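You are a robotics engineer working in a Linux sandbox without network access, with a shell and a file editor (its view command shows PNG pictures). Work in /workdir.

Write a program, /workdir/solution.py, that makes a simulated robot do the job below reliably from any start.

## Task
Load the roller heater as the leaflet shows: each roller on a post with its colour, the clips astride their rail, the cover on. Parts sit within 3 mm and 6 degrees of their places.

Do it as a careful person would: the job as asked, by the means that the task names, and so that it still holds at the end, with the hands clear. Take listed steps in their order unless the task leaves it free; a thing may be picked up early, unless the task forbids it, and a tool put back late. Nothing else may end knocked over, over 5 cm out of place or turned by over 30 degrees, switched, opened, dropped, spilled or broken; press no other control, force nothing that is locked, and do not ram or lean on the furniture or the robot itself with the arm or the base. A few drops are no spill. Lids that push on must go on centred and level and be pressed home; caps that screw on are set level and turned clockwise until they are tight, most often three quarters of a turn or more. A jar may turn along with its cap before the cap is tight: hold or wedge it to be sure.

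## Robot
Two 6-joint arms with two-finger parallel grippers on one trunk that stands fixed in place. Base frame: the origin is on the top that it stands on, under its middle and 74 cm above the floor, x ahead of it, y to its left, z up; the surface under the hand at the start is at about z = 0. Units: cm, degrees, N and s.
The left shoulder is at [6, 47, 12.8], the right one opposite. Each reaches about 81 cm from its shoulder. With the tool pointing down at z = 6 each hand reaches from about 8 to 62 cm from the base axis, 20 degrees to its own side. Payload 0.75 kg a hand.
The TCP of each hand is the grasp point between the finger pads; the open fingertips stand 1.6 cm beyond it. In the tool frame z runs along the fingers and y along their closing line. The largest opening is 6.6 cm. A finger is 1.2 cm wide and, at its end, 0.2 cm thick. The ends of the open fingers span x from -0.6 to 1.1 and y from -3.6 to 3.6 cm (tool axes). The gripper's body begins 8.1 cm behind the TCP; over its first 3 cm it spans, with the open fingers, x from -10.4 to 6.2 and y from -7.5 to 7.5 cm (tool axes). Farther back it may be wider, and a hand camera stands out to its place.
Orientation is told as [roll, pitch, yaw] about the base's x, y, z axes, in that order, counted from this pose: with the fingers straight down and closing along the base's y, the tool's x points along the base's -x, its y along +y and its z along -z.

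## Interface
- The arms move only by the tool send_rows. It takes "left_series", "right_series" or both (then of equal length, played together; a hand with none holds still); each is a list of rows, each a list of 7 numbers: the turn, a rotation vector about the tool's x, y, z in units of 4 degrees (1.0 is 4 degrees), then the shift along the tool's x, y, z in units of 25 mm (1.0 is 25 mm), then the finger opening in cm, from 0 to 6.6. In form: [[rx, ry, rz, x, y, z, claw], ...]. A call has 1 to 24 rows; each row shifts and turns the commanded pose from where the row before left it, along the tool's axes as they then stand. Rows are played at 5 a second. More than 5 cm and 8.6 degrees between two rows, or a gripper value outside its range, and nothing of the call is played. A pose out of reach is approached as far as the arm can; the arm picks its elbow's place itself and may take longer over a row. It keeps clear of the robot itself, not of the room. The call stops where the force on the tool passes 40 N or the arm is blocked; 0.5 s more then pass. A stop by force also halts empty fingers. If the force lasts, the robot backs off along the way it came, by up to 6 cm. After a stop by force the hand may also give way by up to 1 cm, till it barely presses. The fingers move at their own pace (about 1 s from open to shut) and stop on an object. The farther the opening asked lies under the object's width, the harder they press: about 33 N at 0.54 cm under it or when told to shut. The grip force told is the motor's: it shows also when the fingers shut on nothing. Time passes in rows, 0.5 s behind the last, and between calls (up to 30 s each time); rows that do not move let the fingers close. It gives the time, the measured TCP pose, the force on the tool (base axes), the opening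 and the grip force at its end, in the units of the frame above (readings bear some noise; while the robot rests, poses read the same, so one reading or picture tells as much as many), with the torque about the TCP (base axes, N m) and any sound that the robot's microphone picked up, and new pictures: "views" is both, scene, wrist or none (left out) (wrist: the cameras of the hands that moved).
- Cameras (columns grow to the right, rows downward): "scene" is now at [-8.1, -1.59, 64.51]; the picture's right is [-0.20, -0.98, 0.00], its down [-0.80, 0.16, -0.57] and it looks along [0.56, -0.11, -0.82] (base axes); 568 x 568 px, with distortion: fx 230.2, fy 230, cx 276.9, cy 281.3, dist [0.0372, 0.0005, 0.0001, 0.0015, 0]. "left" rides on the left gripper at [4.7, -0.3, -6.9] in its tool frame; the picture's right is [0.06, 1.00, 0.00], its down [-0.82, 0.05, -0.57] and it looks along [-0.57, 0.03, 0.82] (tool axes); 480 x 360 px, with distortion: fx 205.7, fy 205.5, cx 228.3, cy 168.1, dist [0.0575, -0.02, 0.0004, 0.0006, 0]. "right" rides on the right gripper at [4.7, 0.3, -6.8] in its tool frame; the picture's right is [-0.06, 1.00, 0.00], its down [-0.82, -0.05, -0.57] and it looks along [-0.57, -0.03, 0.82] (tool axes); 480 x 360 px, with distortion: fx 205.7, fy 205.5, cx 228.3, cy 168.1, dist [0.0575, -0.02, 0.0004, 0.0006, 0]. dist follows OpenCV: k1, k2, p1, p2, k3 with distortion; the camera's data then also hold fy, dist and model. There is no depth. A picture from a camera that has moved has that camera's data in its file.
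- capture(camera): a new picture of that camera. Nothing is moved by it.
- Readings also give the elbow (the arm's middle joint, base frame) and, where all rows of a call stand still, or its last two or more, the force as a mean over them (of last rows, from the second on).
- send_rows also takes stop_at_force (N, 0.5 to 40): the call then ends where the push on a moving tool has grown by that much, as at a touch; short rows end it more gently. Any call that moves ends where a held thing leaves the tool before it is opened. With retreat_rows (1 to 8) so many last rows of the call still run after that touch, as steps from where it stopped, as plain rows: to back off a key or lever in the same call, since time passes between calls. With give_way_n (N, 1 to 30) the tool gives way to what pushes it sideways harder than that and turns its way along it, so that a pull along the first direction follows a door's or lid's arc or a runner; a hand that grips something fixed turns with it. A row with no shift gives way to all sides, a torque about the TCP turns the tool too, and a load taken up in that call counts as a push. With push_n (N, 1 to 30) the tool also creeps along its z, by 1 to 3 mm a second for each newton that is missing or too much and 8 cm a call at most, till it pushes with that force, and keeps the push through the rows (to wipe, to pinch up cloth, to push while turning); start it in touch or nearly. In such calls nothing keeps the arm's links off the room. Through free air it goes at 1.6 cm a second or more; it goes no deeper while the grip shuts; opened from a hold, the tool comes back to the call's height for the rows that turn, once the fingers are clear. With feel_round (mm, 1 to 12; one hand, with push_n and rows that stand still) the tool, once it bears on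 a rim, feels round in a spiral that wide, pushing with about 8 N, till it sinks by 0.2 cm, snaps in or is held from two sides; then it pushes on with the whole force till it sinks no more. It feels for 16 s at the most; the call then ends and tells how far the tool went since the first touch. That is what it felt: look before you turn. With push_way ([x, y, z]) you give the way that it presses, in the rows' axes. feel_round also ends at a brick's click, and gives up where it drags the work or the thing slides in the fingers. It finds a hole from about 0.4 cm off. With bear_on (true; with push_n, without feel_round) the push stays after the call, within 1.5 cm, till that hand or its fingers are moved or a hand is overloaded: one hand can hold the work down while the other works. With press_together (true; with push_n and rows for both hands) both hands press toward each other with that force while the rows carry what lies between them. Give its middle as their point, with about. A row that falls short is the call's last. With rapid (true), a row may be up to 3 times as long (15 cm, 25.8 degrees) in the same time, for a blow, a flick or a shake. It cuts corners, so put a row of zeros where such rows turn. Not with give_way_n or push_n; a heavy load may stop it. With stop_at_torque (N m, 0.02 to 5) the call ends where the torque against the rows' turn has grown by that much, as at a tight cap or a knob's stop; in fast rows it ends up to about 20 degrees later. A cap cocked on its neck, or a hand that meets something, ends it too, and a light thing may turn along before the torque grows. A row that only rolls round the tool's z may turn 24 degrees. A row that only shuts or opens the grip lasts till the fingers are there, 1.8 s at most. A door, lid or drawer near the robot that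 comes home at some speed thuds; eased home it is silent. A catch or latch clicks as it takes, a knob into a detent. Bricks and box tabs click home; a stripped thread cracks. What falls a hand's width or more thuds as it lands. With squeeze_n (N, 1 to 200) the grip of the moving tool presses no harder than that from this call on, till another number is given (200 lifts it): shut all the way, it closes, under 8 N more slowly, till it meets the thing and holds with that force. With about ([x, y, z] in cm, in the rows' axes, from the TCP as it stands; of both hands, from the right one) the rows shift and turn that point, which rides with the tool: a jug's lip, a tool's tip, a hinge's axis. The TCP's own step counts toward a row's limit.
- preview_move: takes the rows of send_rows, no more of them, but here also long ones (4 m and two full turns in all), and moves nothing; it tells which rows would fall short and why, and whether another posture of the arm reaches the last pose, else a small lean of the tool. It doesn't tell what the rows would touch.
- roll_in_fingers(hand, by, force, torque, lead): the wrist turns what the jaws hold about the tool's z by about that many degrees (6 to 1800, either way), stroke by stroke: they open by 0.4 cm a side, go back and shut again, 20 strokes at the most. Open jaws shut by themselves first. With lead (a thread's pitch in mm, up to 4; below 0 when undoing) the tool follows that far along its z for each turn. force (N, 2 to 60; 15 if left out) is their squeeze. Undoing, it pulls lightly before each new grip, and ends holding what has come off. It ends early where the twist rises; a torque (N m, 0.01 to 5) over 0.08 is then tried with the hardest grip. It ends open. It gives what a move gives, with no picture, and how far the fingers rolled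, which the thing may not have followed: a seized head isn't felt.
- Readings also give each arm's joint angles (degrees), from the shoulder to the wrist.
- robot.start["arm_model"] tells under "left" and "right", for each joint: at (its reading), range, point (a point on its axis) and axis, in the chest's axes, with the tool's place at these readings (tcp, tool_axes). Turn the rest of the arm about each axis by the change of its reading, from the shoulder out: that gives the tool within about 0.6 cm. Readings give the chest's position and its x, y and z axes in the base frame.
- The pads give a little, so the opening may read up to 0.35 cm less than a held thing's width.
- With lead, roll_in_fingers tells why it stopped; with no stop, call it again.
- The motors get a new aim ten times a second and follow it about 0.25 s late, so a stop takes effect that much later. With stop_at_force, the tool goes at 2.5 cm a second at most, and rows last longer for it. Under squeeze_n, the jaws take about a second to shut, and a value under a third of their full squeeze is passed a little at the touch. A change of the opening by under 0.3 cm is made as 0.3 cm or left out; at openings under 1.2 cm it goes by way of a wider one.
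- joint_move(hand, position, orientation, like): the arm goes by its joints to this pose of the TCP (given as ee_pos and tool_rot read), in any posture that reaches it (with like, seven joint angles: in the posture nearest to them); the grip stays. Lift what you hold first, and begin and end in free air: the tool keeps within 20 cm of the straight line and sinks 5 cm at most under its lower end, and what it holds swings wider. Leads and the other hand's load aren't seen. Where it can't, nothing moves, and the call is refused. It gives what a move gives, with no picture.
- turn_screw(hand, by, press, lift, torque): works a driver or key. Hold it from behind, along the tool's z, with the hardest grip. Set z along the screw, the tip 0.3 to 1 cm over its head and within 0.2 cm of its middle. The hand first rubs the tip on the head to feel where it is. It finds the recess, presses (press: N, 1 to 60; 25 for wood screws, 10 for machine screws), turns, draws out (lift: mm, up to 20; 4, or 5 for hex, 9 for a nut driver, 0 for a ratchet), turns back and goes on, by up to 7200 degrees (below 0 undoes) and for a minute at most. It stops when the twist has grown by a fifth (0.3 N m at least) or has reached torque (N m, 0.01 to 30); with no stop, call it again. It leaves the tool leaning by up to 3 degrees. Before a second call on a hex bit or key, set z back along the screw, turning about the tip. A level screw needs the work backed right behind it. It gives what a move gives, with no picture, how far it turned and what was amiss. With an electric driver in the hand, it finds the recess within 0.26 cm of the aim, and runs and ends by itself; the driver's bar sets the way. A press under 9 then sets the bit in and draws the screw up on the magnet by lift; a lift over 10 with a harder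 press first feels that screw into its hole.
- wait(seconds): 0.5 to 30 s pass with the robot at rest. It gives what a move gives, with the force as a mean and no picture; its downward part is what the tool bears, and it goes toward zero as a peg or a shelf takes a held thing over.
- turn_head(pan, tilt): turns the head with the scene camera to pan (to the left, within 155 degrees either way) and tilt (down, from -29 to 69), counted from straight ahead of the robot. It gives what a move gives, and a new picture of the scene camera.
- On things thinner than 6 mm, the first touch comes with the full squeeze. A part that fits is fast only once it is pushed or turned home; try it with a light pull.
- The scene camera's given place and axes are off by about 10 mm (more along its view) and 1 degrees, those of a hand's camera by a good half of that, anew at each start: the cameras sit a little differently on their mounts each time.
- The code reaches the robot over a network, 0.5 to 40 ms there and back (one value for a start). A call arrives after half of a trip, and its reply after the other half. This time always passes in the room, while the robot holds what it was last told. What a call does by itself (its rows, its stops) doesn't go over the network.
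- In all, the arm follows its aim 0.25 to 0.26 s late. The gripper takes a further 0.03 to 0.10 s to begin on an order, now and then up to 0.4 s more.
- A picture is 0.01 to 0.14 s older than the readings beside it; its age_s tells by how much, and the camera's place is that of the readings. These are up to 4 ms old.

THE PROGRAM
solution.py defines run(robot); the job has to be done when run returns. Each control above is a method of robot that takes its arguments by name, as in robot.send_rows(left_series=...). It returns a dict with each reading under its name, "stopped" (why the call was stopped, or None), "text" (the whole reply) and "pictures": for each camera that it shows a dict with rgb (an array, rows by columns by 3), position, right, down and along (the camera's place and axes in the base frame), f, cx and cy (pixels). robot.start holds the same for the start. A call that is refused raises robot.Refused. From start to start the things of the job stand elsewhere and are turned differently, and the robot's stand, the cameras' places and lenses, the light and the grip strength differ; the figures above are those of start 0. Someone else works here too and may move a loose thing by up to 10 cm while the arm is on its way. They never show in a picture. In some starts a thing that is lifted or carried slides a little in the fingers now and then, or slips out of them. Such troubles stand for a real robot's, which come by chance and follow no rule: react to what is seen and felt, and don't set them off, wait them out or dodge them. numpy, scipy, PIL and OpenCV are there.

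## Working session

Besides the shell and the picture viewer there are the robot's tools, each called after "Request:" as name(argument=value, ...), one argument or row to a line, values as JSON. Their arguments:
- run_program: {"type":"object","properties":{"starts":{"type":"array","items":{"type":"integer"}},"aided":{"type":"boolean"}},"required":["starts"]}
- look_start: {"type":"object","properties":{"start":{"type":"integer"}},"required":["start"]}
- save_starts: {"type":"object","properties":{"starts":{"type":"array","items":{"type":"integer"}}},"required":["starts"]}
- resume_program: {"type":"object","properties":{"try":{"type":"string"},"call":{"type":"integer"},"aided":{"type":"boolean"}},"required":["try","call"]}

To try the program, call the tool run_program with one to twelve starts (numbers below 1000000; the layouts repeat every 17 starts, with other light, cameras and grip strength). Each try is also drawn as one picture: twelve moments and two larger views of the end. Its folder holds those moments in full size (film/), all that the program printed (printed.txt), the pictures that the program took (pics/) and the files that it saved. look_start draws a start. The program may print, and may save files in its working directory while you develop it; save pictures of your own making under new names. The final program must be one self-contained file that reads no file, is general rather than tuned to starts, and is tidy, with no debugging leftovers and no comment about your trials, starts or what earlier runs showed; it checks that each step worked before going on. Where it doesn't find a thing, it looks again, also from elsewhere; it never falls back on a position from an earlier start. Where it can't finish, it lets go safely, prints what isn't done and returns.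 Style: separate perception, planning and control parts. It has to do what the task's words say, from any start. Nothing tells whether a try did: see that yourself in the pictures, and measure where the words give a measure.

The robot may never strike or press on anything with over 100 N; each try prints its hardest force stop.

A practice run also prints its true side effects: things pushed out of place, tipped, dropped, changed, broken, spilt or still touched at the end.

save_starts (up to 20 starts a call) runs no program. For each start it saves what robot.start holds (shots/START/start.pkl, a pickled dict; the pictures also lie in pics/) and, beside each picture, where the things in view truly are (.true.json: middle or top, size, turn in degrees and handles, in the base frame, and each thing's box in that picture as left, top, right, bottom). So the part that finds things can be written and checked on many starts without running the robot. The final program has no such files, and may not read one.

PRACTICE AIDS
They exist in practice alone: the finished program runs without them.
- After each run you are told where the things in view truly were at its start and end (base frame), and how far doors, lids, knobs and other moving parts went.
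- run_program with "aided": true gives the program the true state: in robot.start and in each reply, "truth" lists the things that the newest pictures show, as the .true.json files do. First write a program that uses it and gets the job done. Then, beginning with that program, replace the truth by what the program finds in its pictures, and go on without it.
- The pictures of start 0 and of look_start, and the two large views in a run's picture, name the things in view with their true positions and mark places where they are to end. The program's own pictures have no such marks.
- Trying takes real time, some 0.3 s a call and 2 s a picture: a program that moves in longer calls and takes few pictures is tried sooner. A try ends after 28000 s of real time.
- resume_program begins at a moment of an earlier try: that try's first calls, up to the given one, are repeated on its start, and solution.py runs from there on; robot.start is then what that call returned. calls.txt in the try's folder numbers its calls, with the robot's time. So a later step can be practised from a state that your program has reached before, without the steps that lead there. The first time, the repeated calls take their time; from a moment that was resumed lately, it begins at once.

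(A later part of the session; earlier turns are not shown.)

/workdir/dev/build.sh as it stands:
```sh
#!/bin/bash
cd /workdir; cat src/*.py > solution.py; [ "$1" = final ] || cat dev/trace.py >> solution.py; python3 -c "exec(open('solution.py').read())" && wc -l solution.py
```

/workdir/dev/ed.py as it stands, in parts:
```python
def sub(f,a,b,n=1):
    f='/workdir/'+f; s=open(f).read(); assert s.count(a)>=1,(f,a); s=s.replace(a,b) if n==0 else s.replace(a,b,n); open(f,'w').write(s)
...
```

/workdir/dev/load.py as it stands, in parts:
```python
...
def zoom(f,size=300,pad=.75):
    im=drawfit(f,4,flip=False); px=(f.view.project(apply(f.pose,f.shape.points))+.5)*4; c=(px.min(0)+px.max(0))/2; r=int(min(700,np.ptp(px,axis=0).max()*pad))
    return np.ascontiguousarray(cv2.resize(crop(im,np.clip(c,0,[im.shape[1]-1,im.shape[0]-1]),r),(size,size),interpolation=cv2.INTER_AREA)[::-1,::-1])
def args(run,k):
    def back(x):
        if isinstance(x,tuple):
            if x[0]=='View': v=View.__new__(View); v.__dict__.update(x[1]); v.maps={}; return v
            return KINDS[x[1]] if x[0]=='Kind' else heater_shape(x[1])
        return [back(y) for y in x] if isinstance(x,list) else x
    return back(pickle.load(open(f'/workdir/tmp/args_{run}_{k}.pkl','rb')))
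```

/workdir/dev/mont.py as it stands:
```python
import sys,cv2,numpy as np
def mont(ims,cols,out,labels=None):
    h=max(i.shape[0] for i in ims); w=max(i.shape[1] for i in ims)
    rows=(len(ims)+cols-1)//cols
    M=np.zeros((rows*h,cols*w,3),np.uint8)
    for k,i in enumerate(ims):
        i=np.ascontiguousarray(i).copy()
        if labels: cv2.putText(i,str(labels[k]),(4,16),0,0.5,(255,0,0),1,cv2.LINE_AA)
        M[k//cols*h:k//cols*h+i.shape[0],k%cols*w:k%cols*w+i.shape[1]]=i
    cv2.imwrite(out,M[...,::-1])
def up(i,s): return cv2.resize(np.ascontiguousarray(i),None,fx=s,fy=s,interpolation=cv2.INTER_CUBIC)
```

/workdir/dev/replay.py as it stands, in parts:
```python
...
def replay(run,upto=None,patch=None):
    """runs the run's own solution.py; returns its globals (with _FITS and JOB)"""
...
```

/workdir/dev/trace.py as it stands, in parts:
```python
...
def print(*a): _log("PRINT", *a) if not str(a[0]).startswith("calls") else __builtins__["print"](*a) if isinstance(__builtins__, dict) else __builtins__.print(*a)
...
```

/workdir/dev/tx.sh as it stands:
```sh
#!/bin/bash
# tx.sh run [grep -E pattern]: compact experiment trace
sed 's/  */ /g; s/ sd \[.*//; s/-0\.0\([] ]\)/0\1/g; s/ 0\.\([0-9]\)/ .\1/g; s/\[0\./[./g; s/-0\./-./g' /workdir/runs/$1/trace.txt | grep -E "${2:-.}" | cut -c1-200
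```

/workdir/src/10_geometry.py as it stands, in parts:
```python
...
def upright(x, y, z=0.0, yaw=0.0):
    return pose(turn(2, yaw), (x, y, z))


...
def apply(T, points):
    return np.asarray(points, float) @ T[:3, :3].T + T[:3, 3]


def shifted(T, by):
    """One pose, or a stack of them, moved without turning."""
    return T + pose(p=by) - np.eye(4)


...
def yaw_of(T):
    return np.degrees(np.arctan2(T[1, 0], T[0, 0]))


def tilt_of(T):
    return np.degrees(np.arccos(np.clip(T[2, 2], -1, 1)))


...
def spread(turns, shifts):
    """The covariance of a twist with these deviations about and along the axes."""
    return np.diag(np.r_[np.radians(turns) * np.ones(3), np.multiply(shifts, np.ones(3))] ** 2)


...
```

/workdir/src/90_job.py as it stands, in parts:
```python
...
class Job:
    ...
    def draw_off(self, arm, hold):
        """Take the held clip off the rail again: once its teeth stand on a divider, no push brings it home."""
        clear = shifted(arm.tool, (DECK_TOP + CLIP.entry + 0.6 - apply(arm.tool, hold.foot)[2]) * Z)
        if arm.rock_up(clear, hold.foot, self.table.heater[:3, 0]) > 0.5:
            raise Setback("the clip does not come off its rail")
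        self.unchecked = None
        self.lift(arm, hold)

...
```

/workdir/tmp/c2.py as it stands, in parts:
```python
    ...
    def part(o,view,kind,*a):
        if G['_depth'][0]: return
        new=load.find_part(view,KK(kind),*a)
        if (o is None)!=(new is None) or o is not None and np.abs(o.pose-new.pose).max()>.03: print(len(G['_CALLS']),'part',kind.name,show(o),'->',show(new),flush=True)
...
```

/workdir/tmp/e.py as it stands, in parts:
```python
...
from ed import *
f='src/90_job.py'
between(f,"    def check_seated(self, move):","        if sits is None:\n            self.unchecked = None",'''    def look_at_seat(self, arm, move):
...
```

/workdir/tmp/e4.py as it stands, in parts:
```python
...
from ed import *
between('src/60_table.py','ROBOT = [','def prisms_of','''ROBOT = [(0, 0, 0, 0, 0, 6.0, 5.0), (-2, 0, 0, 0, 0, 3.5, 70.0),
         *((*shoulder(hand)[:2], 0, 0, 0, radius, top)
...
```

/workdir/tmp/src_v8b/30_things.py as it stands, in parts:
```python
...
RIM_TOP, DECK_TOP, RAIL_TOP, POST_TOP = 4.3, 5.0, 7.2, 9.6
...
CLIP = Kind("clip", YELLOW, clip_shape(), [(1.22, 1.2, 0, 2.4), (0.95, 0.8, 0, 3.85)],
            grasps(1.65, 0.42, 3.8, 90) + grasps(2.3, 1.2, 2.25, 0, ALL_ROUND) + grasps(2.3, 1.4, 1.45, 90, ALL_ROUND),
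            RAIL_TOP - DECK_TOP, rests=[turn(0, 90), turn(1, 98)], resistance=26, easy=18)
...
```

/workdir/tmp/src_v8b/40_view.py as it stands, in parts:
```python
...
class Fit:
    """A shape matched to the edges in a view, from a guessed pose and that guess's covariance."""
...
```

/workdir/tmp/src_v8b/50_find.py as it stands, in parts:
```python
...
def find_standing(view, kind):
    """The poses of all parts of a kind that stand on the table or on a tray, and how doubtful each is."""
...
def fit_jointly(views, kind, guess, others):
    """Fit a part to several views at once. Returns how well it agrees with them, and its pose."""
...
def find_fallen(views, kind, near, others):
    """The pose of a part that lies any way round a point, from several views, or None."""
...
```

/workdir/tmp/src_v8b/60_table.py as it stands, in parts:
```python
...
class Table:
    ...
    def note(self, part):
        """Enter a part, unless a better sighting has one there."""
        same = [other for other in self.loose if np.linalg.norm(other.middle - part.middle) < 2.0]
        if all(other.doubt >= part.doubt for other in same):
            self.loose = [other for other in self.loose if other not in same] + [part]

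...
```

View /workdir/tmp/a.png

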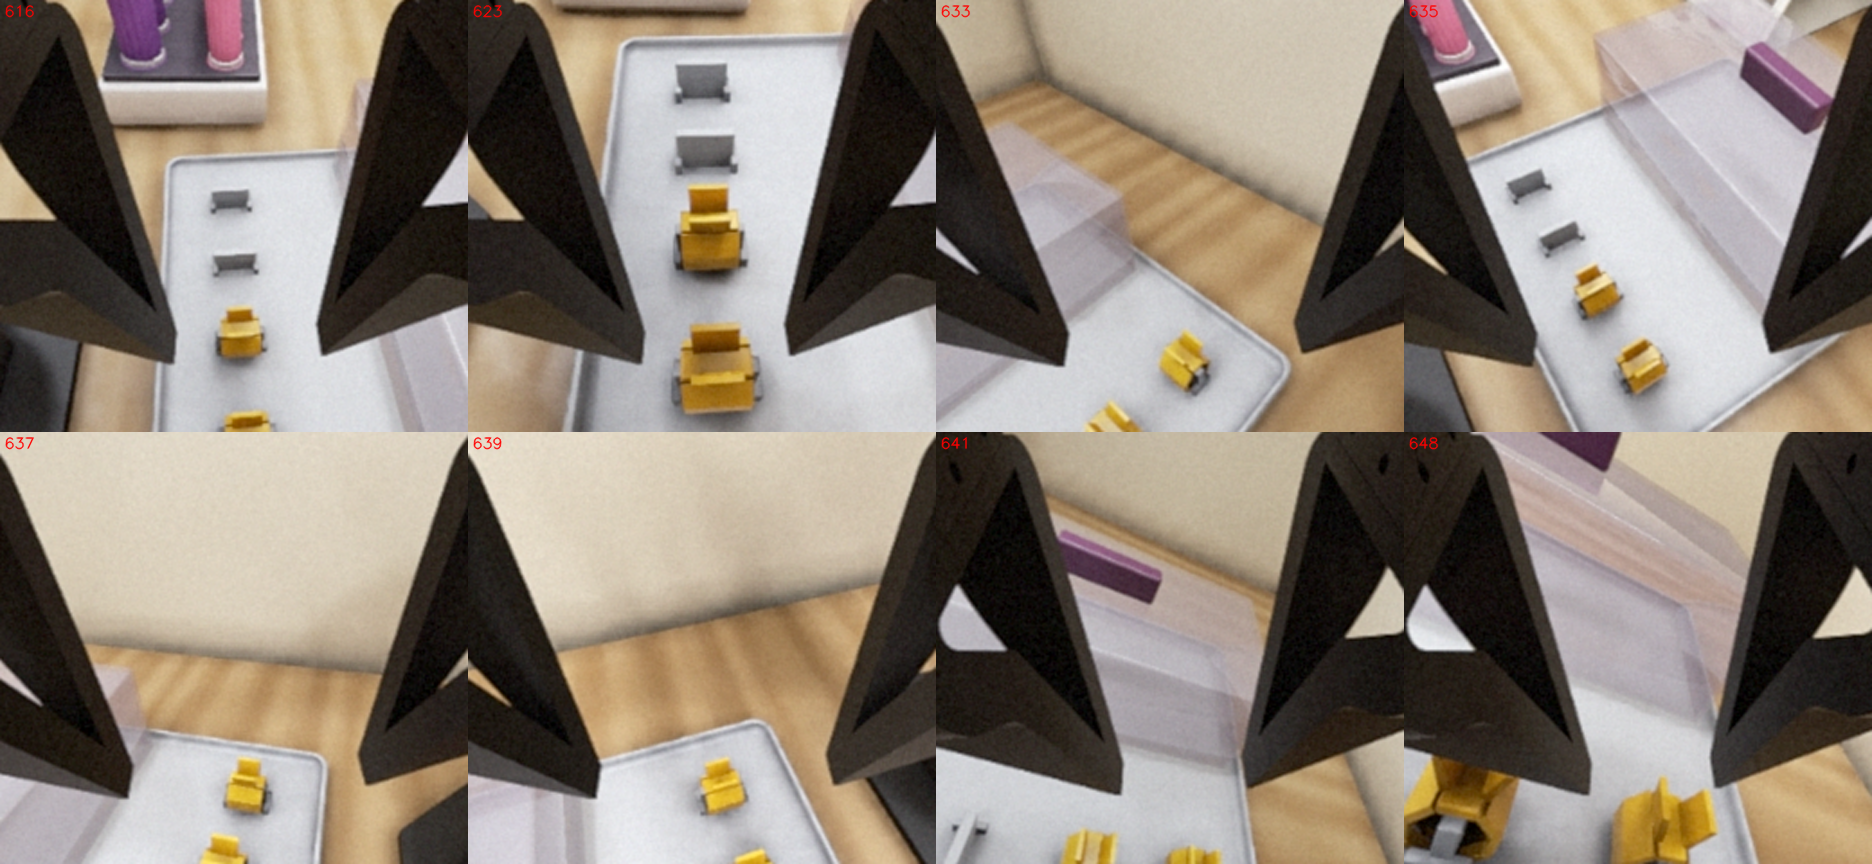

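```bash
cd /workdir && cat dev/replay.py dev/load.py dev/cmp.py dev/mkresume.py
```

```text
"""replay a run offline: R=Replay(run); R.go() runs the current sources against the logged replies"""
import pickle,glob,numpy as np,cv2,os
class End(BaseException): pass
def calls(run):
    start,C=pickle.load(open(f'/workdir/runs/{run}/calls.pkl','rb')); return start,C
import functools
@functools.lru_cache(None)
def numbers(run):
    have=sorted({int(os.path.basename(f).split('_')[0]) for f in glob.glob(f'/workdir/runs/{run}/pics/*.png')})
    ks=[k+1 for k,(n,kw,r) in enumerate(calls(run)[1]) if not isinstance(r,str) and r['pictures']]
    return dict(zip(ks[::-1],have[::-1]))
def withpics(run,k,rep):
    k=numbers(run).get(k,0)
    if not k and not glob.glob(f'/workdir/runs/{run}/pics/000_*.png'): return rep
    rep=dict(rep); rep['pictures']={c:{**p,'rgb':np.ascontiguousarray(cv2.imread(f'/workdir/runs/{run}/pics/{k:03d}_{c}.png')[...,::-1])} for c,p in rep['pictures'].items()}; return rep
class Fake:
    class Refused(Exception): pass
    def __init__(s,run,upto=None):
        s.run=run; st,s.C=calls(run); s.start=withpics(run,0,st); s.k=0; s.upto=upto or len(s.C)
    def __getattr__(s,name):
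        def call(**kw):
            if s.k>=s.upto: raise End
            n,k,rep=s.C[s.k]; s.k+=1
            if n!=name: print('diverged at',s.k); raise End
            if isinstance(rep,str): raise s.Refused(rep)
            return withpics(s.run,s.k,rep)
        return call
def replay(run,upto=None,patch=None):
    """runs the run's own solution.py; returns its globals (with _FITS and JOB)"""
    G={'_KEEP':True}; exec(compile(open(f'/workdir/runs/{run}/solution.py').read(),'sol','exec'),G)
    G['_wrap'](G['Job'],'__init__',lambda o,s,*a: G.__setitem__('JOB',s))
    G['_VIEWS']={}
    G['_wrap'](G['Arm'],'look',lambda o,s: G['_VIEWS'].__setitem__(len(G['_CALLS']),(o,s.tool,s.width,s.hand)))
    if patch: patch(G)
    try: G['run'](Fake(run,upto))
    except End: pass
    return G
"""exec all source parts into one namespace"""
import glob, pickle, json, time, sys, numpy as np
for _f in sorted(glob.glob('/workdir/src/*.py')): exec(compile(open(_f).read(),_f,'exec'),globals())
from mont import *
np.set_printoptions(precision=3,suppress=True,linewidth=200)
def log(run): return pickle.load(open(f'/workdir/runs/{run}/log.pkl','rb'))
def shot(s): return pickle.load(open(f'/workdir/shots/{s}/start.pkl','rb'))
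def truth(s): return json.load(open(f'/workdir/shots/{s}/pics/000_scene.true.json'))['things']
def drawfit(fits,s=2,flip=True,gamma=.75,blind=True):
    fits=fits if isinstance(fits,(list,tuple)) else [fits]
    v=fits[0].view if isinstance(fits[0],Fit) else fits[0]; im=255*(v.rgb/255)**gamma
    if blind: im=im*(1-.3*v.blind[...,None])+.3*v.blind[...,None]*np.array([0,0,255])
    im=cv2.resize(im.astype(np.uint8),None,fx=s,fy=s,interpolation=cv2.INTER_CUBIC)
    for f in fits:
        if not isinstance(f,Fit): continue
        i,px,o=f.visible_edges(); m=dict(zip(f.index,f.misses()[0]))
        for k,p in zip(i,px):
            c=(255,255,0) if k not in m else (0,255,0) if abs(m[k])<1 else (255,0,0)
            cv2.circle(im,tuple((((p+.5)*s-.5)*16).astype(int)),18,c,-1,cv2.LINE_AA,4)
    return np.ascontiguousarray(im[::-1,::-1]) if flip else im
def crop(im,c,r):
    c=np.array(c).astype(int); return cv2.copyMakeBorder(im,r,r,r,r,0)[max(c[1],0):max(c[1],0)+2*r,max(c[0],0):max(c[0],0)+2*r]
def bundle(build,G,obs,fixed=(),reaches=(6,5,4,3,3,2.5,2.5,2.5),damp=30.):
    """obs: list of [view,pose,doubt,extra]; build(G,extra)->shape"""
    names=[k for k in G if k not in fixed]; T0=[o[1] for o in obs]; G0=dict(G)
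    for R in reaches:
        A=np.eye(len(names))*damp;b=damp*np.array([G[k]-G0[k] for k in names]); keep=[];rs=[]; cache={}
        for o,t0 in zip(obs,T0):
            v,T,D,ex=o
            if ex not in cache: cache[ex]=[build(G,ex)]+[build({**G,k:G[k]+1e-5},ex) for k in names]
            f=Fit.__new__(Fit); f.view=v; f.shape=cache[ex][0]; f.pose=T; f.others=(); f.find_edges(R); r,J=f.misses(); Jg=[]
            for s in cache[ex][1:]: f.shape=s; Jg.append((f.misses()[0]-r)/1e-5)
            Jg=np.array(Jg).T; W=1/(1+(r/(R/4))**2)/.5**2; P=np.linalg.inv(D)
            Hi=np.linalg.inv(J.T@(J*W[:,None])+P); gp=J.T@(W*r)+P@to_twist(inverse(t0)@T); Xm=J.T@(Jg*W[:,None])
            A+=Jg.T@(Jg*W[:,None])-Xm.T@Hi@Xm; b+=Jg.T@(W*r)-Xm.T@Hi@gp; keep.append((Hi,Xm,gp)); rs.append(np.median(np.abs(r)))
        d=-np.linalg.solve(A,b)
        for k,e in zip(names,d): G[k]+=e
        for o,(Hi,Xm,gp) in zip(obs,keep): o[1]=o[1]@from_twist(-Hi@(gp+Xm@d))
    print('res',np.array(rs).round(2)); print({k:round(float(x),3) for k,x in G.items()}); print('sd',dict(zip(names,np.sqrt(np.diag(np.linalg.inv(A))).round(3).tolist())))
    return G
def darkblind(v,thr=60):
    m=(cv2.GaussianBlur(v.rgb.max(2),(0,0),1)<thr).astype(np.uint8); m=cv2.morphologyEx(m,cv2.MORPH_OPEN,np.ones((7,7)))
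    n,l,st,_=cv2.connectedComponentsWithStats(m); m=np.isin(l,[k for k in range(1,n) if st[k,4]>6000])
    v.blind[cv2.dilate(m.astype(np.uint8),np.ones((7,7)))>0]=1; return v
def rawview(r,h,d=(3,.8)): p=r['pictures'][h]; return View(p,read_camera_pose(p),spread(*d))
def zoom(f,size=300,pad=.75):
    im=drawfit(f,4,flip=False); px=(f.view.project(apply(f.pose,f.shape.points))+.5)*4; c=(px.min(0)+px.max(0))/2; r=int(min(700,np.ptp(px,axis=0).max()*pad))
    return np.ascontiguousarray(cv2.resize(crop(im,np.clip(c,0,[im.shape[1]-1,im.shape[0]-1]),r),(size,size),interpolation=cv2.INTER_AREA)[::-1,::-1])
def args(run,k):
    def back(x):
        if isinstance(x,tuple):
            if x[0]=='View': v=View.__new__(View); v.__dict__.update(x[1]); v.maps={}; return v
            return KINDS[x[1]] if x[0]=='Kind' else heater_shape(x[1])
        return [back(y) for y in x] if isinstance(x,list) else x
    return back(pickle.load(open(f'/workdir/tmp/args_{run}_{k}.pkl','rb')))
"""cmp.py run [names]: compare a run's finders with the current sources on the same arguments"""
import sys; sys.path.insert(0,'/workdir/dev')
import load, replay, numpy as np
run=sys.argv[1]; names=sys.argv[2].split(',') if len(sys.argv)>2 else ['find_seated','find_part','find_held']
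def patch(G):
    def show(f): return 'NONE' if f is None else '%d/%d s%.2f %s'%(f.support,f.expected,f.score,G['_r'](f.pose[:3,3]))
    for n in names:
        def after(o,view,kind,*a,n=n,**k):
            if G['_depth'][0]: return
            K=load.KINDS[G['KINDS'].index(kind)]
            new=getattr(load,n)(view,K,*a,**k)
            diff=(o is None)!=(new is None) or o is not None and (abs(o.score-new.score)>.05 or np.abs(o.pose-new.pose).max()>.03)
            extra=''
            if n=='find_seated':   # the same test on an empty seat is in cmp2
                pass
            if diff: print(len(G['_CALLS']),n,kind.name.split()[0],show(o),'->',show(new),'MOVED' if o is None or new is None or np.abs(o.pose-new.pose).max()>.03 else '',flush=True)
        G['_wrap'](G,n,after)
replay.replay(run,None,patch)
"""mkresume.py run call [python to edit st]: build a solution.py that carries the job's state at the last step boundary up to that call"""
import sys,os,pickle,base64,zlib,copy; sys.path.insert(0,'/workdir/dev')
import replay, numpy as np
run,upto=sys.argv[1],int(sys.argv[2]); f=f'/workdir/tmp/state2_{run}_{upto}.pkl'
if not os.path.exists(f):
    S={}
    def patch(G):
        def snap(job,*a):
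            sc=getattr(job,'scout',job)
            if getattr(job,'unchecked',None): return
            t=job.table; K=G['KINDS']; st=dict(k=len(G['_CALLS']),heater=t.heater,loaded=t.loaded,bare=t.bare,out=sc.out,loose=[(K.index(p.kind),p.place,p.doubt) for p in t.loose],
                hold=t.hold and (K.index(t.hold.kind),t.hold.hand,tuple(t.hold.grasp),t.hold.origin),lost=getattr(t,'lost',None) and (K.index(t.lost[0]),t.lost[1]))
            for h,a in sc.arms.items():
                st[h]={k:getattr(a,k) for k in('command','goal','heading','opening')}; st[h+'m']={k:v for k,v in vars(a.model).items()}
            S['s']=copy.deepcopy(st)
        G['_wrap'](G['Job'],'advance',before=snap)
    replay.replay(run,upto,patch); pickle.dump(S['s'],open(f,'wb'))
st=pickle.load(open(f,'rb')); os.system('/workdir/dev/build.sh')
if len(sys.argv)>3: exec(sys.argv[3])
open('/workdir/solution.py','a').write('_STATE = %r\n'%base64.b64encode(zlib.compress(pickle.dumps(st))).decode()); print('resume at call',st['k'],'loaded',sorted(st['loaded']))
```

```bash
cd /workdir && cat > dev/grab.py <<'E'
"""grab.py run upto name: pickle the arguments of every call of a finder up to that call"""
import sys,pickle; sys.path.insert(0,'/workdir/dev')
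import replay
run,upto,name=sys.argv[1],int(sys.argv[2]),sys.argv[3]
def patch(G):
    shapes={}
    hs=G['heater_shape']
    def hs2(loaded=frozenset()):
        s=hs(loaded); shapes[id(s)]=(s,loaded); return s
    G['heater_shape']=hs2
    def conv(x):
        if isinstance(x,G['View']): return ('View',{k:v for k,v in vars(x).items() if k!='maps'})
        if isinstance(x,G['Kind']): return ('Kind',G['KINDS'].index(x))
        if isinstance(x,G['Shape']):
            for i,k in enumerate(G['KINDS']):
                if k.shape is x: return ('KShape',i)
            return ('Heater',shapes[id(x)][1])
        return [conv(y) for y in x] if isinstance(x,(list,tuple)) else x
    def before(*a):
        k=len(G['_CALLS']); pickle.dump(conv(a),open(f'/workdir/tmp/args_{run}_{k}.pkl','wb')); print('saved',k,flush=True)
    G['_wrap'](G,name,before=before)
replay.replay(run,upto,patch)
E
sed -i "s/return KINDS\[x\[1\]\] if x\[0\]=='Kind' else heater_shape(x\[1\])/return KINDS[x[1]] if x[0]=='Kind' else KINDS[x[1]].shape if x[0]=='KShape' else heater_shape(x[1])/" dev/load.py
time python3 dev/grab.py 039_start102 664 find_fallen; ls tmp/args_* | head -30; grep -l "fallen" runs/*/trace.txt | xargs grep -H "fallen" | cut -c1-190
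```

```text
saved 639
saved 663
tmp/args_018_start46_133.pkl
tmp/args_018_start47_469.pkl
tmp/args_039_start102_639.pkl
tmp/args_039_start102_663.pkl
runs/017_start35/trace.txt: 133     fallen large purple roller 4 near [19.0 35.6 1.8] ('[18.24 35.62 2.68]', 'z', '[-0.43 0.89 0.13]', 'x', '[-0.06 0.12 -0.99]')
runs/017_start35/trace.txt: 141     fallen small green roller 4 near [18.2 7.4 1.8] ('[18.34 7.07 1.15]', 'z', '[0.90 0.43 0.01]', 'x', '[0.01 -0.01 -1.00]')
runs/017_start35/trace.txt: 476     fallen small green roller 4 near [15.0 -2.7 8.3] ('[18.52 -6.64 6.08]', 'z', '[0.68 -0.73 -0.00]', 'x', '[-0.01 -0.01 -1.00]')
runs/017_start35/trace.txt: 499     fallen clip 4 near [23.0 -45.8 1.8] ('[23.30 -44.84 2.27]', 'z', '[-0.30 -0.62 0.72]', 'x', '[0.32 0.65 0.69]')
runs/017_start35/trace.txt: 508     fallen small green roller 4 near [19.0 -8.6 8.3] ('[18.49 -6.66 6.19]', 'z', '[0.70 -0.72 -0.04]', 'x', '[-0.05 0.00 -1.00]')
runs/017_start35/trace.txt: 531     fallen clip 4 near [23.0 -45.8 1.8] ('[23.31 -44.83 2.25]', 'z', '[-0.30 -0.63 0.72]', 'x', '[-0.32 -0.64 -0.69]')
runs/017_start35/trace.txt: 540     fallen small green roller 4 near [18.8 -8.2 8.3] ('[18.49 -6.70 6.20]', 'z', '[0.69 -0.72 -0.03]', 'x', '[-0.02 0.02 -1.00]')
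runs/017_start35/trace.txt: 562     fallen small green roller 4 near [18.8 -8.2 8.3] ('[18.46 -6.57 6.14]', 'z', '[0.70 -0.72 -0.05]', 'x', '[-0.06 0.01 -1.00]')
runs/017_start35/trace.txt: 585     fallen clip 4 near [23.0 -45.6 1.8] ('[23.32 -44.85 2.29]', 'z', '[-0.30 -0.62 0.73]', 'x', '[-0.32 -0.65 -0.69]')
runs/017_start35/trace.txt: 594     fallen small green roller 4 near [19.0 -8.6 8.3] ('[18.51 -6.67 6.15]', 'z', '[0.69 -0.72 -0.02]', 'x', '[0.02 0.05 -1.00]')
runs/018_start42/trace.txt:  48     fallen medium pink roller 3 near [62.2 -2.4 1.8] None
runs/018_start42/trace.txt:  57     fallen medium pink roller 4 near [27.8 17.6 1.8] ('[28.48 18.19 3.90]', 'z', '[0.00 0.00 1.00]', 'x', '[-0.31 -0.95 0.00]')
runs/018_start44/trace.txt: 587     fallen clip 1 near [19.0 -43.2 1.8] ('[18.96 -43.05 2.05]', 'z', '[-0.06 -0.04 1.00]', 'x', '[0.98 -0.17 0.05]')
runs/018_start44/trace.txt: 616     fallen clip 4 near [41.9 -13.4 1.8] ('[47.27 -13.29 1.99]', 'z', '[-0.03 -0.01 1.00]', 'x', '[0.89 -0.45 0.03]')
runs/018_start46/trace.txt: 133     fallen large purple roller 4 near [46.0 20.3 1.8] None
runs/018_start46/trace.txt: 224     fallen large purple roller 4 near [16.1 1.7 1.8] ('[11.71 0.13 1.88]', 'z', '[-0.93 -0.35 -0.01]', 'x', '[0.35 -0.93 -0.05]')
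runs/018_start47/trace.txt:  50     fallen clip 4 near [27.6 -33.4 1.8] ('[26.43 -33.80 2.84]', 'z', '[-0.06 0.14 0.99]', 'x', '[0.09 0.99 -0.13]')
runs/024_start61/trace.txt: 821     fallen clip 4 near [41.9 -13.5 1.8] ('[41.89 -13.47 1.98]', 'z', '[-0.02 -0.01 1.00]', 'x', '[0.83 -0.56 0.02]')
runs/024_start64/trace.txt: 186     fallen large purple roller 4 near [46.7 20.7 1.8] ('[43.69 21.72 2.37]', 'z', '[-0.95 -0.31 0.01]', 'x', '[-0.03 0.05 -1.00]')
runs/029_start61/trace.txt: 124     fallen clip 4 near [32.8 -22.7 1.8] ('[32.92 -22.64 2.40]', 'z', '[-0.00 -0.05 1.00]', 'x', '[-0.19 0.98 0.05]')
runs/029_start61/trace.txt: 148     fallen clip 4 near [41.9 -13.5 1.8] ('[41.95 -13.45 1.96]', 'z', '[-0.01 0.00 1.00]', 'x', '[0.84 -0.55 0.01]')
runs/032_start61/trace.txt: 248     fallen clip 4 near [12.1 -3.5 1.8] ('[12.34 -4.07 1.31]', 'z', '[0.75 -0.64 -0.17]', 'x', '[0.12 -0.13 0.98]')
runs/032_start61/trace.txt: 265     fallen clip 1 near [18.9 -43.1 1.8] ('[18.90 -43.06 2.04]', 'z', '[-0.05 -0.04 1.00]', 'x', '[-0.98 0.17 -0.04]')
runs/033_start76/trace.txt:  53     fallen medium pink roller 4 near [27.8 18.0 1.8] ('[28.40 18.27 3.84]', 'z', '[0.00 -0.00 1.00]', 'x', '[0.98 0.20 -0.00]')
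runs/033_start77/trace.txt:  53     fallen large purple roller 4 near [28.0 3.8 1.8] None
runs/033_start77/trace.txt: 705     fallen clip 0 near [19.5 -54.2 1.8] None
runs/033_start77/trace.txt: 730     fallen clip 0 near [19.5 -54.2 1.8] None
runs/033_start77/trace.txt: 755     fallen clip 0 near [19.5 -54.2 1.8] None
runs/033_start78/trace.txt:  54     fallen clip 4 near [26.8 -35.6 1.8] ('[27.27 -35.24 2.05]', 'z', '[-0.02 -0.07 1.00]', 'x', '[0.00 1.00 0.07]')
runs/033_start78/trace.txt: 598     fallen clip 0 near [18.9 -43.1 1.8] None
runs/033_start78/trace.txt: 625     fallen clip 0 near [18.9 -43.1 1.8] None
runs/033_start82/trace.txt: 435     fallen clip 4 near [23.9 -39.4 1.8] ('[23.89 -39.63 2.02]', 'z', '[0.03 -0.05 1.00]', 'x', '[-0.82 0.57 0.06]')
runs/036_start78/trace.txt: 158     fallen cover 4 near [43.9 -32.3 9.6] ('[42.14 -32.50 9.77]', 'z', '[0.00 -0.00 1.00]', 'x', '[0.00 1.00 0.00]')
runs/037_start78/trace.txt:  86     fallen clip 4 near [41.0 1.8 8.3] ('[41.02 2.06 6.87]', 'z', '[0.06 -0.24 0.97]', 'x', '[-1.00 0.04 0.07]')
runs/037_start78/trace.txt:  99     fallen clip 4 near [41.0 2.1 8.3] ('[40.99 2.05 6.97]', 'z', '[0.02 -0.21 0.98]', 'x', '[1.00 -0.06 -0.03]')
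runs/037_start78/trace.txt: 115     fallen clip 4 near [41.2 3.8 8.3] ('[41.01 1.84 6.99]', 'z', '[-0.01 -0.03 1.00]', 'x', '[0.99 -0.15 0.01]')
runs/038_start88/trace.txt:  53     fallen clip 4 near [25.6 -38.0 1.8] ('[26.16 -37.30 2.13]', 'z', '[-0.02 -0.03 1.00]', 'x', '[0.27 0.96 0.03]')
runs/038_start89/trace.txt:  53     fallen medium pink roller 4 near [35.2 36.2 1.8] ('[35.80 36.71 4.05]', 'z', '[-0.01 0.00 1.00]', 'x', '[0.87 0.50 0.01]')
runs/038_start89/trace.txt:  61     fallen medium pink roller 4 near [25.8 20.4 1.8] ('[26.22 20.80 3.83]', 'z', '[0.01 0.02 1.00]', 'x', '[-0.05 -1.00 0.02]')
runs/038_start94/trace.txt:  52     fallen medium pink roller 4 near [32.0 -1.0 1.8] ('[31.59 -1.25 3.37]', 'z', '[0.00 -0.00 1.00]', 'x', '[-0.80 0.61 0.00]')
runs/038_start94/trace.txt: 190     fallen large purple roller 4 near [47.9 25.0 1.8] None
runs/039_start102/trace.txt: 639     fallen clip 4 near [26.5 -51.8 1.8] ('[26.45 -51.70 2.40]', 'z', '[-0.14 0.42 0.90]', 'x', '[-0.02 0.90 -0.43]')
runs/039_start102/trace.txt: 663     fallen clip 4 near [26.2 -51.4 1.8] ('[26.49 -51.95 2.43]', 'z', '[-0.03 -0.06 1.00]', 'x', '[-0.01 1.00 0.06]')
runs/039_start104/trace.txt:  53     fallen small green roller 4 near [24.6 9.0 1.8] ('[24.79 9.17 3.37]', 'z', '[-0.01 0.00 1.00]', 'x', '[-0.00 1.00 -0.00]')
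runs/039_start107/trace.txt:  53     fallen clip 4 near [25.4 -35.8 1.8] ('[26.12 -34.98 2.06]', 'z', '[-0.04 -0.07 1.00]', 'x', '[-0.04 -1.00 -0.07]')
real	1m24.514s
user	1m24.900s
sys	0m1.710s
```

```bash
cd /workdir && cat > tmp/f1.py <<'E'
import sys; sys.path.insert(0,'/workdir/dev')
from load import *
ims=[]
for k in (639,663):
    views,kind,near,others=args('039_start102',k)
    place=find_fallen(views,kind,near,others)
    print(k,'fallen',tilt_of(place),fit_jointly(views,kind,place,others)[0])
    a,T=fit_jointly(views,kind,upright(26.5,-51.8,.5,90),others); print(' upright start',a,tilt_of(T),T[:3,3])
    for v in views:
        print('  ',[(p[:3,3],round(yaw_of(p))) for p,d in find_standing(v,kind)])
        f=Fit(v,kind.shape,place,spread(.3,.05),[3],others); ims.append(zoom(f,400,1.0))
mont(ims,4,'/workdir/tmp/a.png')
E
python3 tmp/f1.py
```

```text
639 fallen 26.34301036395449 0.7371679188877092
 upright start 0.7934992485500072 3.11127925414075 [ 26.456 -51.821   0.437]
   [(array([ 26.47, -45.84,   0.5 ]), 90), (array([ 26.374, -51.896,   0.5  ]), 90)]
   [(array([ 26.47 , -45.786,   0.5  ]), 90)]
   [(array([ 26.49 , -45.792,   0.5  ]), 89), (array([ 26.407, -51.836,   0.5  ]), 88)]
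   [(array([ 26.397, -45.78 ,   0.5  ]), 90), (array([ 26.098, -51.947,   0.5  ]), 78)]
663 fallen 4.06404988568226 0.7973618314560539
 upright start 0.7863433359244465 3.6467374028804302 [ 26.534 -51.835   0.501]
   [(array([ 26.489, -45.779,   0.5  ]), 89), (array([ 26.486, -51.925,   0.5  ]), 89)]
   [(array([ 26.528, -45.788,   0.5  ]), 91), (array([ 26.478, -52.131,   0.5  ]), 87), (array([ 26.533, -45.738,   0.5  ]), 89)]
   [(array([ 26.479, -45.855,   0.5  ]), 89)]
   [(array([ 26.407, -45.825,   0.5  ]), 90), (array([ 26.409, -51.88 ,   0.5  ]), 90)]
```

View /workdir/tmp/a.png

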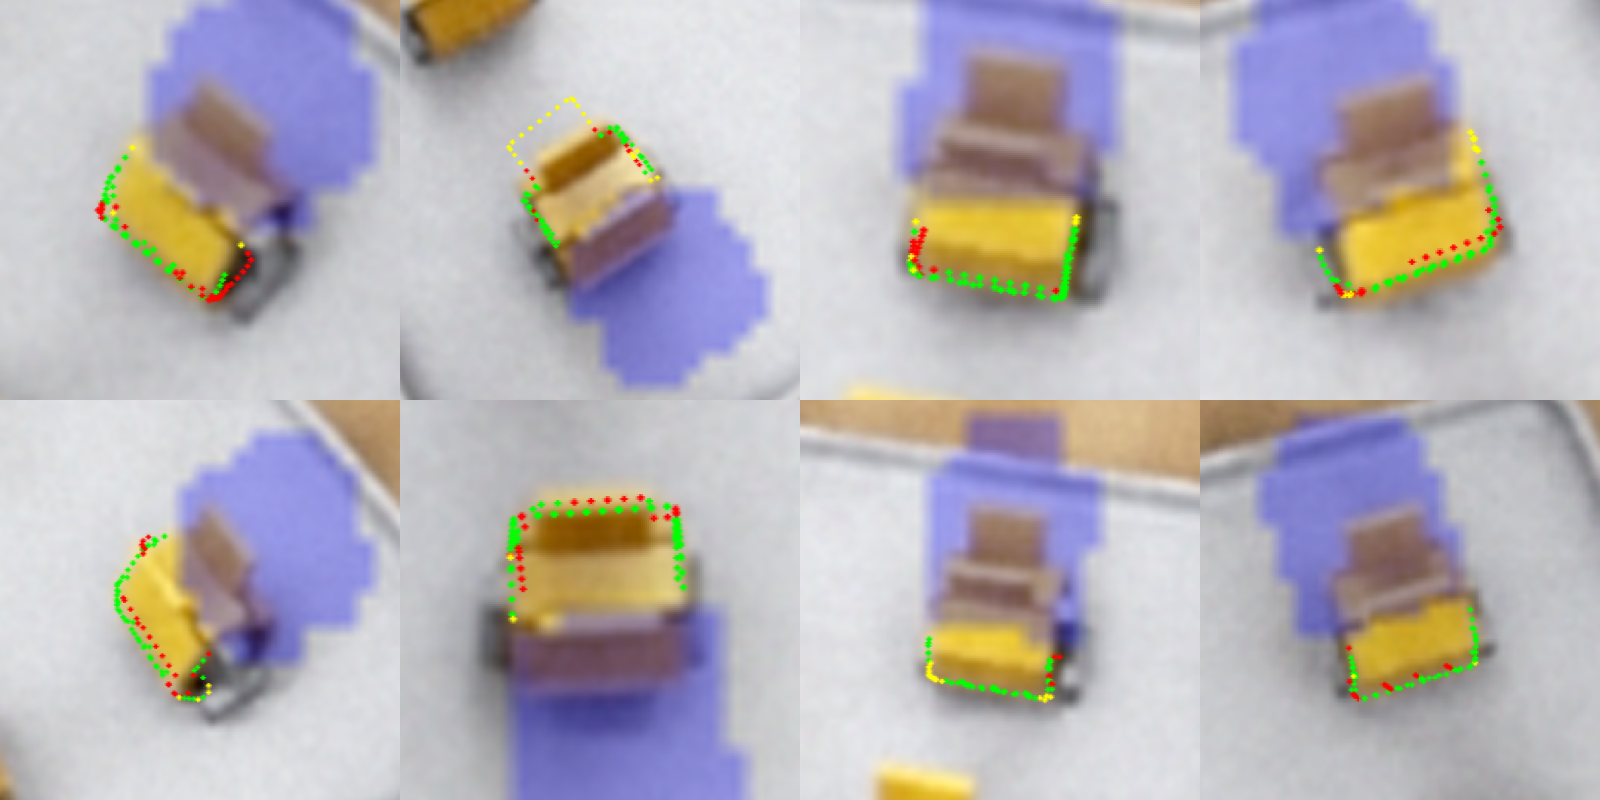

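```bash
cd /workdir && dev/tx.sh 039_start102 'standing clip|SURVEY|PLAN.*clip.*\[.*\[' | cut -c1-200; python3 - <<'E'
import sys; sys.path.insert(0,'/workdir/dev')
from load import *
for k in (639,663):
    views,kind,near,others=args('039_start102',k); print([(p[:3,3],round(yaw_of(p))) for s,p in others])
E
for r in runs/03[389]_*; do r=$(basename $r); echo == $r; dev/tx.sh $r 'standing clip' | head -4 | cut -c1-170; done
```

```text
 30 SURVEY
 40 standing clip [29.6 -33.8]0.04
 42 standing clip [26.5 -51.9]0.05 [30.3 -40.1]0.06 [29.6 -33.8]0.06
 47 standing clip [29.5 -33.8]0.10 [29.7 -34.7]0.10 [29.4 -33.6]0.10 [29.9 -35.3]0.10
 53 standing clip [26.7 -53.8]0.10 [26.6 -53.8]0.10 [26.6 -53.8]0.11 [26.7 -53.9]0.10 [26.6 -53.7]0.10
 504 PLAN ('right', 'clip', '[29.6 -33.8 2.4]', 'grasp', 0, 'pitch 0', 'slot', 10, '[10.4 -4.5 5.0]', 'tilt 0', 'cost 2.8')
 562 PLAN ('right', 'clip', '[30.3 -40.1 2.4]', 'grasp', 1, 'pitch 8', 'slot', 11, '[10.4 -1.5 5.0]', 'tilt 0', 'cost 3.1')
 613 PLAN ('right', 'clip', '[26.5 -51.9 2.4]', 'grasp', 21, 'pitch 5', 'slot', None, '[40.0 -18.0 .0]', 'tilt 0', 'cost 9.0')
 631 SURVEY
 639 PLAN ('right', 'clip', '[26.4 -51.7 2.4]', 'grasp', 0, 'pitch 0', 'slot', 12, '[10.4 1.5 5.0]', 'tilt 0', 'cost 7.4')
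 655 SURVEY
 663 standing clip [26.5 -51.9]0.04 [26.5 -45.8]0.02
 663 PLAN ('right', 'clip', '[26.5 -45.8 2.4]', 'grasp', 0, 'pitch 0', 'slot', 12, '[10.4 1.5 5.0]', 'tilt 0', 'cost .9')
 717 PLAN ('right', 'clip', '[26.5 -51.9 2.4]', 'grasp', 0, 'pitch 0', 'slot', 13, '[10.4 4.5 5.0]', 'tilt 0', 'cost 3.7')
[(array([23.79 , -9.721,  0.   ]), 87), (array([ 43.208, -42.977,   0.5  ]), 89), (array([ 26.696, -53.87 ,   0.5  ]), 94)]
[(array([23.79 , -9.721,  0.   ]), 87), (array([ 43.208, -42.977,   0.5  ]), 89), (array([ 26.696, -53.87 ,   0.5  ]), 94)]
== 033_start68
 41 standing clip [29.6 -33.9]0.04
 43 standing clip [26.4 -51.9]0.05 [30.2 -40.1]0.05 [29.6 -33.8]0.05 [26.6 -45.8]0.05
== 033_start76
 40 standing clip [24.6 -28.6]0.03 [31.5 -24.7]0.05
 42 standing clip [31.4 -24.5]0.09 [24.6 -28.3]0.05 [26.2 -43.2]0.04 [26.9 -35.3]0.05
== 033_start77
 40 standing clip [32.2 -37.4]0.05
 42 standing clip [19.6 -54.0]0.03 [32.1 -37.4]0.05 [24.2 -31.7]0.04 [25.1 -41.8]0.04 [19.6 -54.0]0.04 [19.6 -54.1]0.03
 717 standing clip [19.5 -54.0]0.03 [19.5 -54.0]0.03
 742 standing clip [19.6 -54.0]0.03 [19.6 -54.0]0.03
== 033_start78
 34 standing clip [41.6 -12.4]0.10 [41.7 -12.9]0.10
 41 standing clip [41.5 -13.7]0.07 [32.7 -22.7]0.05 [41.3 -13.8]0.07 [41.2 -13.8]0.07
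 43 standing clip [18.8 -43.0]0.06
 45 standing clip [32.6 -22.7]0.05
== 033_start81
 40 standing clip [33.2 -21.8]0.05 [25.6 -26.6]0.03
 42 standing clip [23.2 -43.1]0.03 [25.1 -26.6]0.04 [26.3 -34.0]0.05 [32.7 -21.8]0.10
== 033_start82
 40 standing clip [23.0 -22.8]0.03 [32.2 -21.5]0.05
 42 standing clip [23.2 -22.5]0.05 [23.9 -39.4]0.04 [26.4 -35.2]0.05
 425 standing clip [32.4 -21.3]0.03 [26.5 -35.4]0.02 [32.4 -21.3]0.03 [26.5 -35.4]0.02 [32.4 -21.3]0.03
== 038_start101
 40 standing clip [31.9 -35.9]0.04
 42 standing clip [24.1 -53.5]0.03 [31.9 -35.9]0.06 [31.8 -40.9]0.05 [25.0 -47.7]0.04
== 038_start88
 40 standing clip [24.3 -27.1]0.03 [30.3 -25.6]0.04
 42 standing clip [22.9 -44.4]0.03 [24.2 -27.0]0.05 [30.3 -25.5]0.08
== 038_start89
 40 standing clip [37.2 -17.1]0.07 [37.3 -17.0]0.06 [29.8 -25.7]0.04
 42 standing clip [29.8 -25.5]0.06 [25.5 -44.0]0.04 [29.8 -25.5]0.06 [25.6 -38.1]0.04
== 038_start94
 40 standing clip [32.2 -37.4]0.06
 42 standing clip [19.6 -53.9]0.05 [32.3 -37.4]0.05 [25.2 -41.8]0.04 [24.4 -31.7]0.04 [19.6 -53.9]0.05
== 038_start95
 33 standing clip [41.5 -13.2]0.09
 40 standing clip [41.5 -13.8]0.07 [32.6 -22.8]0.05 [41.2 -13.9]0.07 [41.5 -13.7]0.08 [41.5 -13.7]0.07 [41.2 -13.9]0.07
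 42 standing clip [18.9 -43.0]0.06 [27.3 -35.1]0.05
== 038_start98
 40 standing clip [33.4 -21.8]0.05 [25.8 -26.6]0.03
 42 standing clip [23.4 -43.0]0.03 [25.3 -26.7]0.06 [26.5 -34.3]0.07
== 039_start102
 40 standing clip [29.6 -33.8]0.04
 42 standing clip [26.5 -51.9]0.05 [30.3 -40.1]0.06 [29.6 -33.8]0.06
 47 standing clip [29.5 -33.8]0.10 [29.7 -34.7]0.10 [29.4 -33.6]0.10 [29.9 -35.3]0.10
 53 standing clip [26.7 -53.8]0.10 [26.6 -53.8]0.10 [26.6 -53.8]0.11 [26.7 -53.9]0.10 [26.6 -53.7]0.10
== 039_start103
 43 standing clip [20.3 -30.7]0.04 [21.9 -46.3]0.03 [21.9 -40.4]0.04 [25.7 -35.6]0.05
== 039_start104
 40 standing clip [25.1 -25.0]0.03 [26.7 -31.3]0.03
 42 standing clip [22.1 -46.1]0.03 [22.0 -40.2]0.04 [26.8 -31.2]0.05 [25.1 -24.8]0.06 [25.1 -24.8]0.06
== 039_start107
 40 standing clip [23.3 -22.1]0.03 [31.8 -28.5]0.04
 42 standing clip [23.2 -22.4]0.05
 53 standing clip [31.7 -28.6]0.04 [26.0 -35.1]0.03 [25.9 -41.1]0.02
== 039_start108
 40 standing clip [32.5 -22.4]0.05 [28.7 -15.0]0.06 [26.4 -32.2]0.06
 42 standing clip [28.4 -15.6]0.09 [24.6 -39.1]0.05 [26.1 -32.3]0.04 [26.1 -32.3]0.04 [28.4 -15.6]0.09
== 039_start109
 40 standing clip [23.4 -21.7]0.03 [29.7 -29.6]0.03
 42 standing clip [23.4 -21.7]0.04 [23.4 -21.7]0.04 [26.7 -35.5]0.05 [26.8 -41.5]0.05
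```

```bash
cd /workdir && python3 - <<'E'
import sys; sys.path.insert(0,'dev')
from ed import *
sub('src/60_table.py','''        """Enter a part, unless a better sighting has one there."""
        same = [other for other in self.loose if np.linalg.norm(other.middle - part.middle) < 2.0]
''','''        """Enter a part, unless a better sighting has one there. A doubtful sighting may be farther off its part."""
        same = [other for other in self.loose if np.linalg.norm(other.middle - part.middle)
                < 2.0 + (other.kind is part.kind) * min(14 * max(other.doubt, part.doubt), 1.6)]
''')
sub('src/90_job.py','''        clear = shifted(arm.tool, (DECK_TOP + CLIP.entry + 0.6 - apply(arm.tool, hold.foot)[2]) * Z)
''','''        clear = shifted(arm.tool, (DECK_TOP + CLIP.entry + 0.6 - apply(arm.tool, hold.foot)[2]) * Z)
        self.felt = np.inf
''')
E
dev/build.sh
```

```text
2234 solution.py
```

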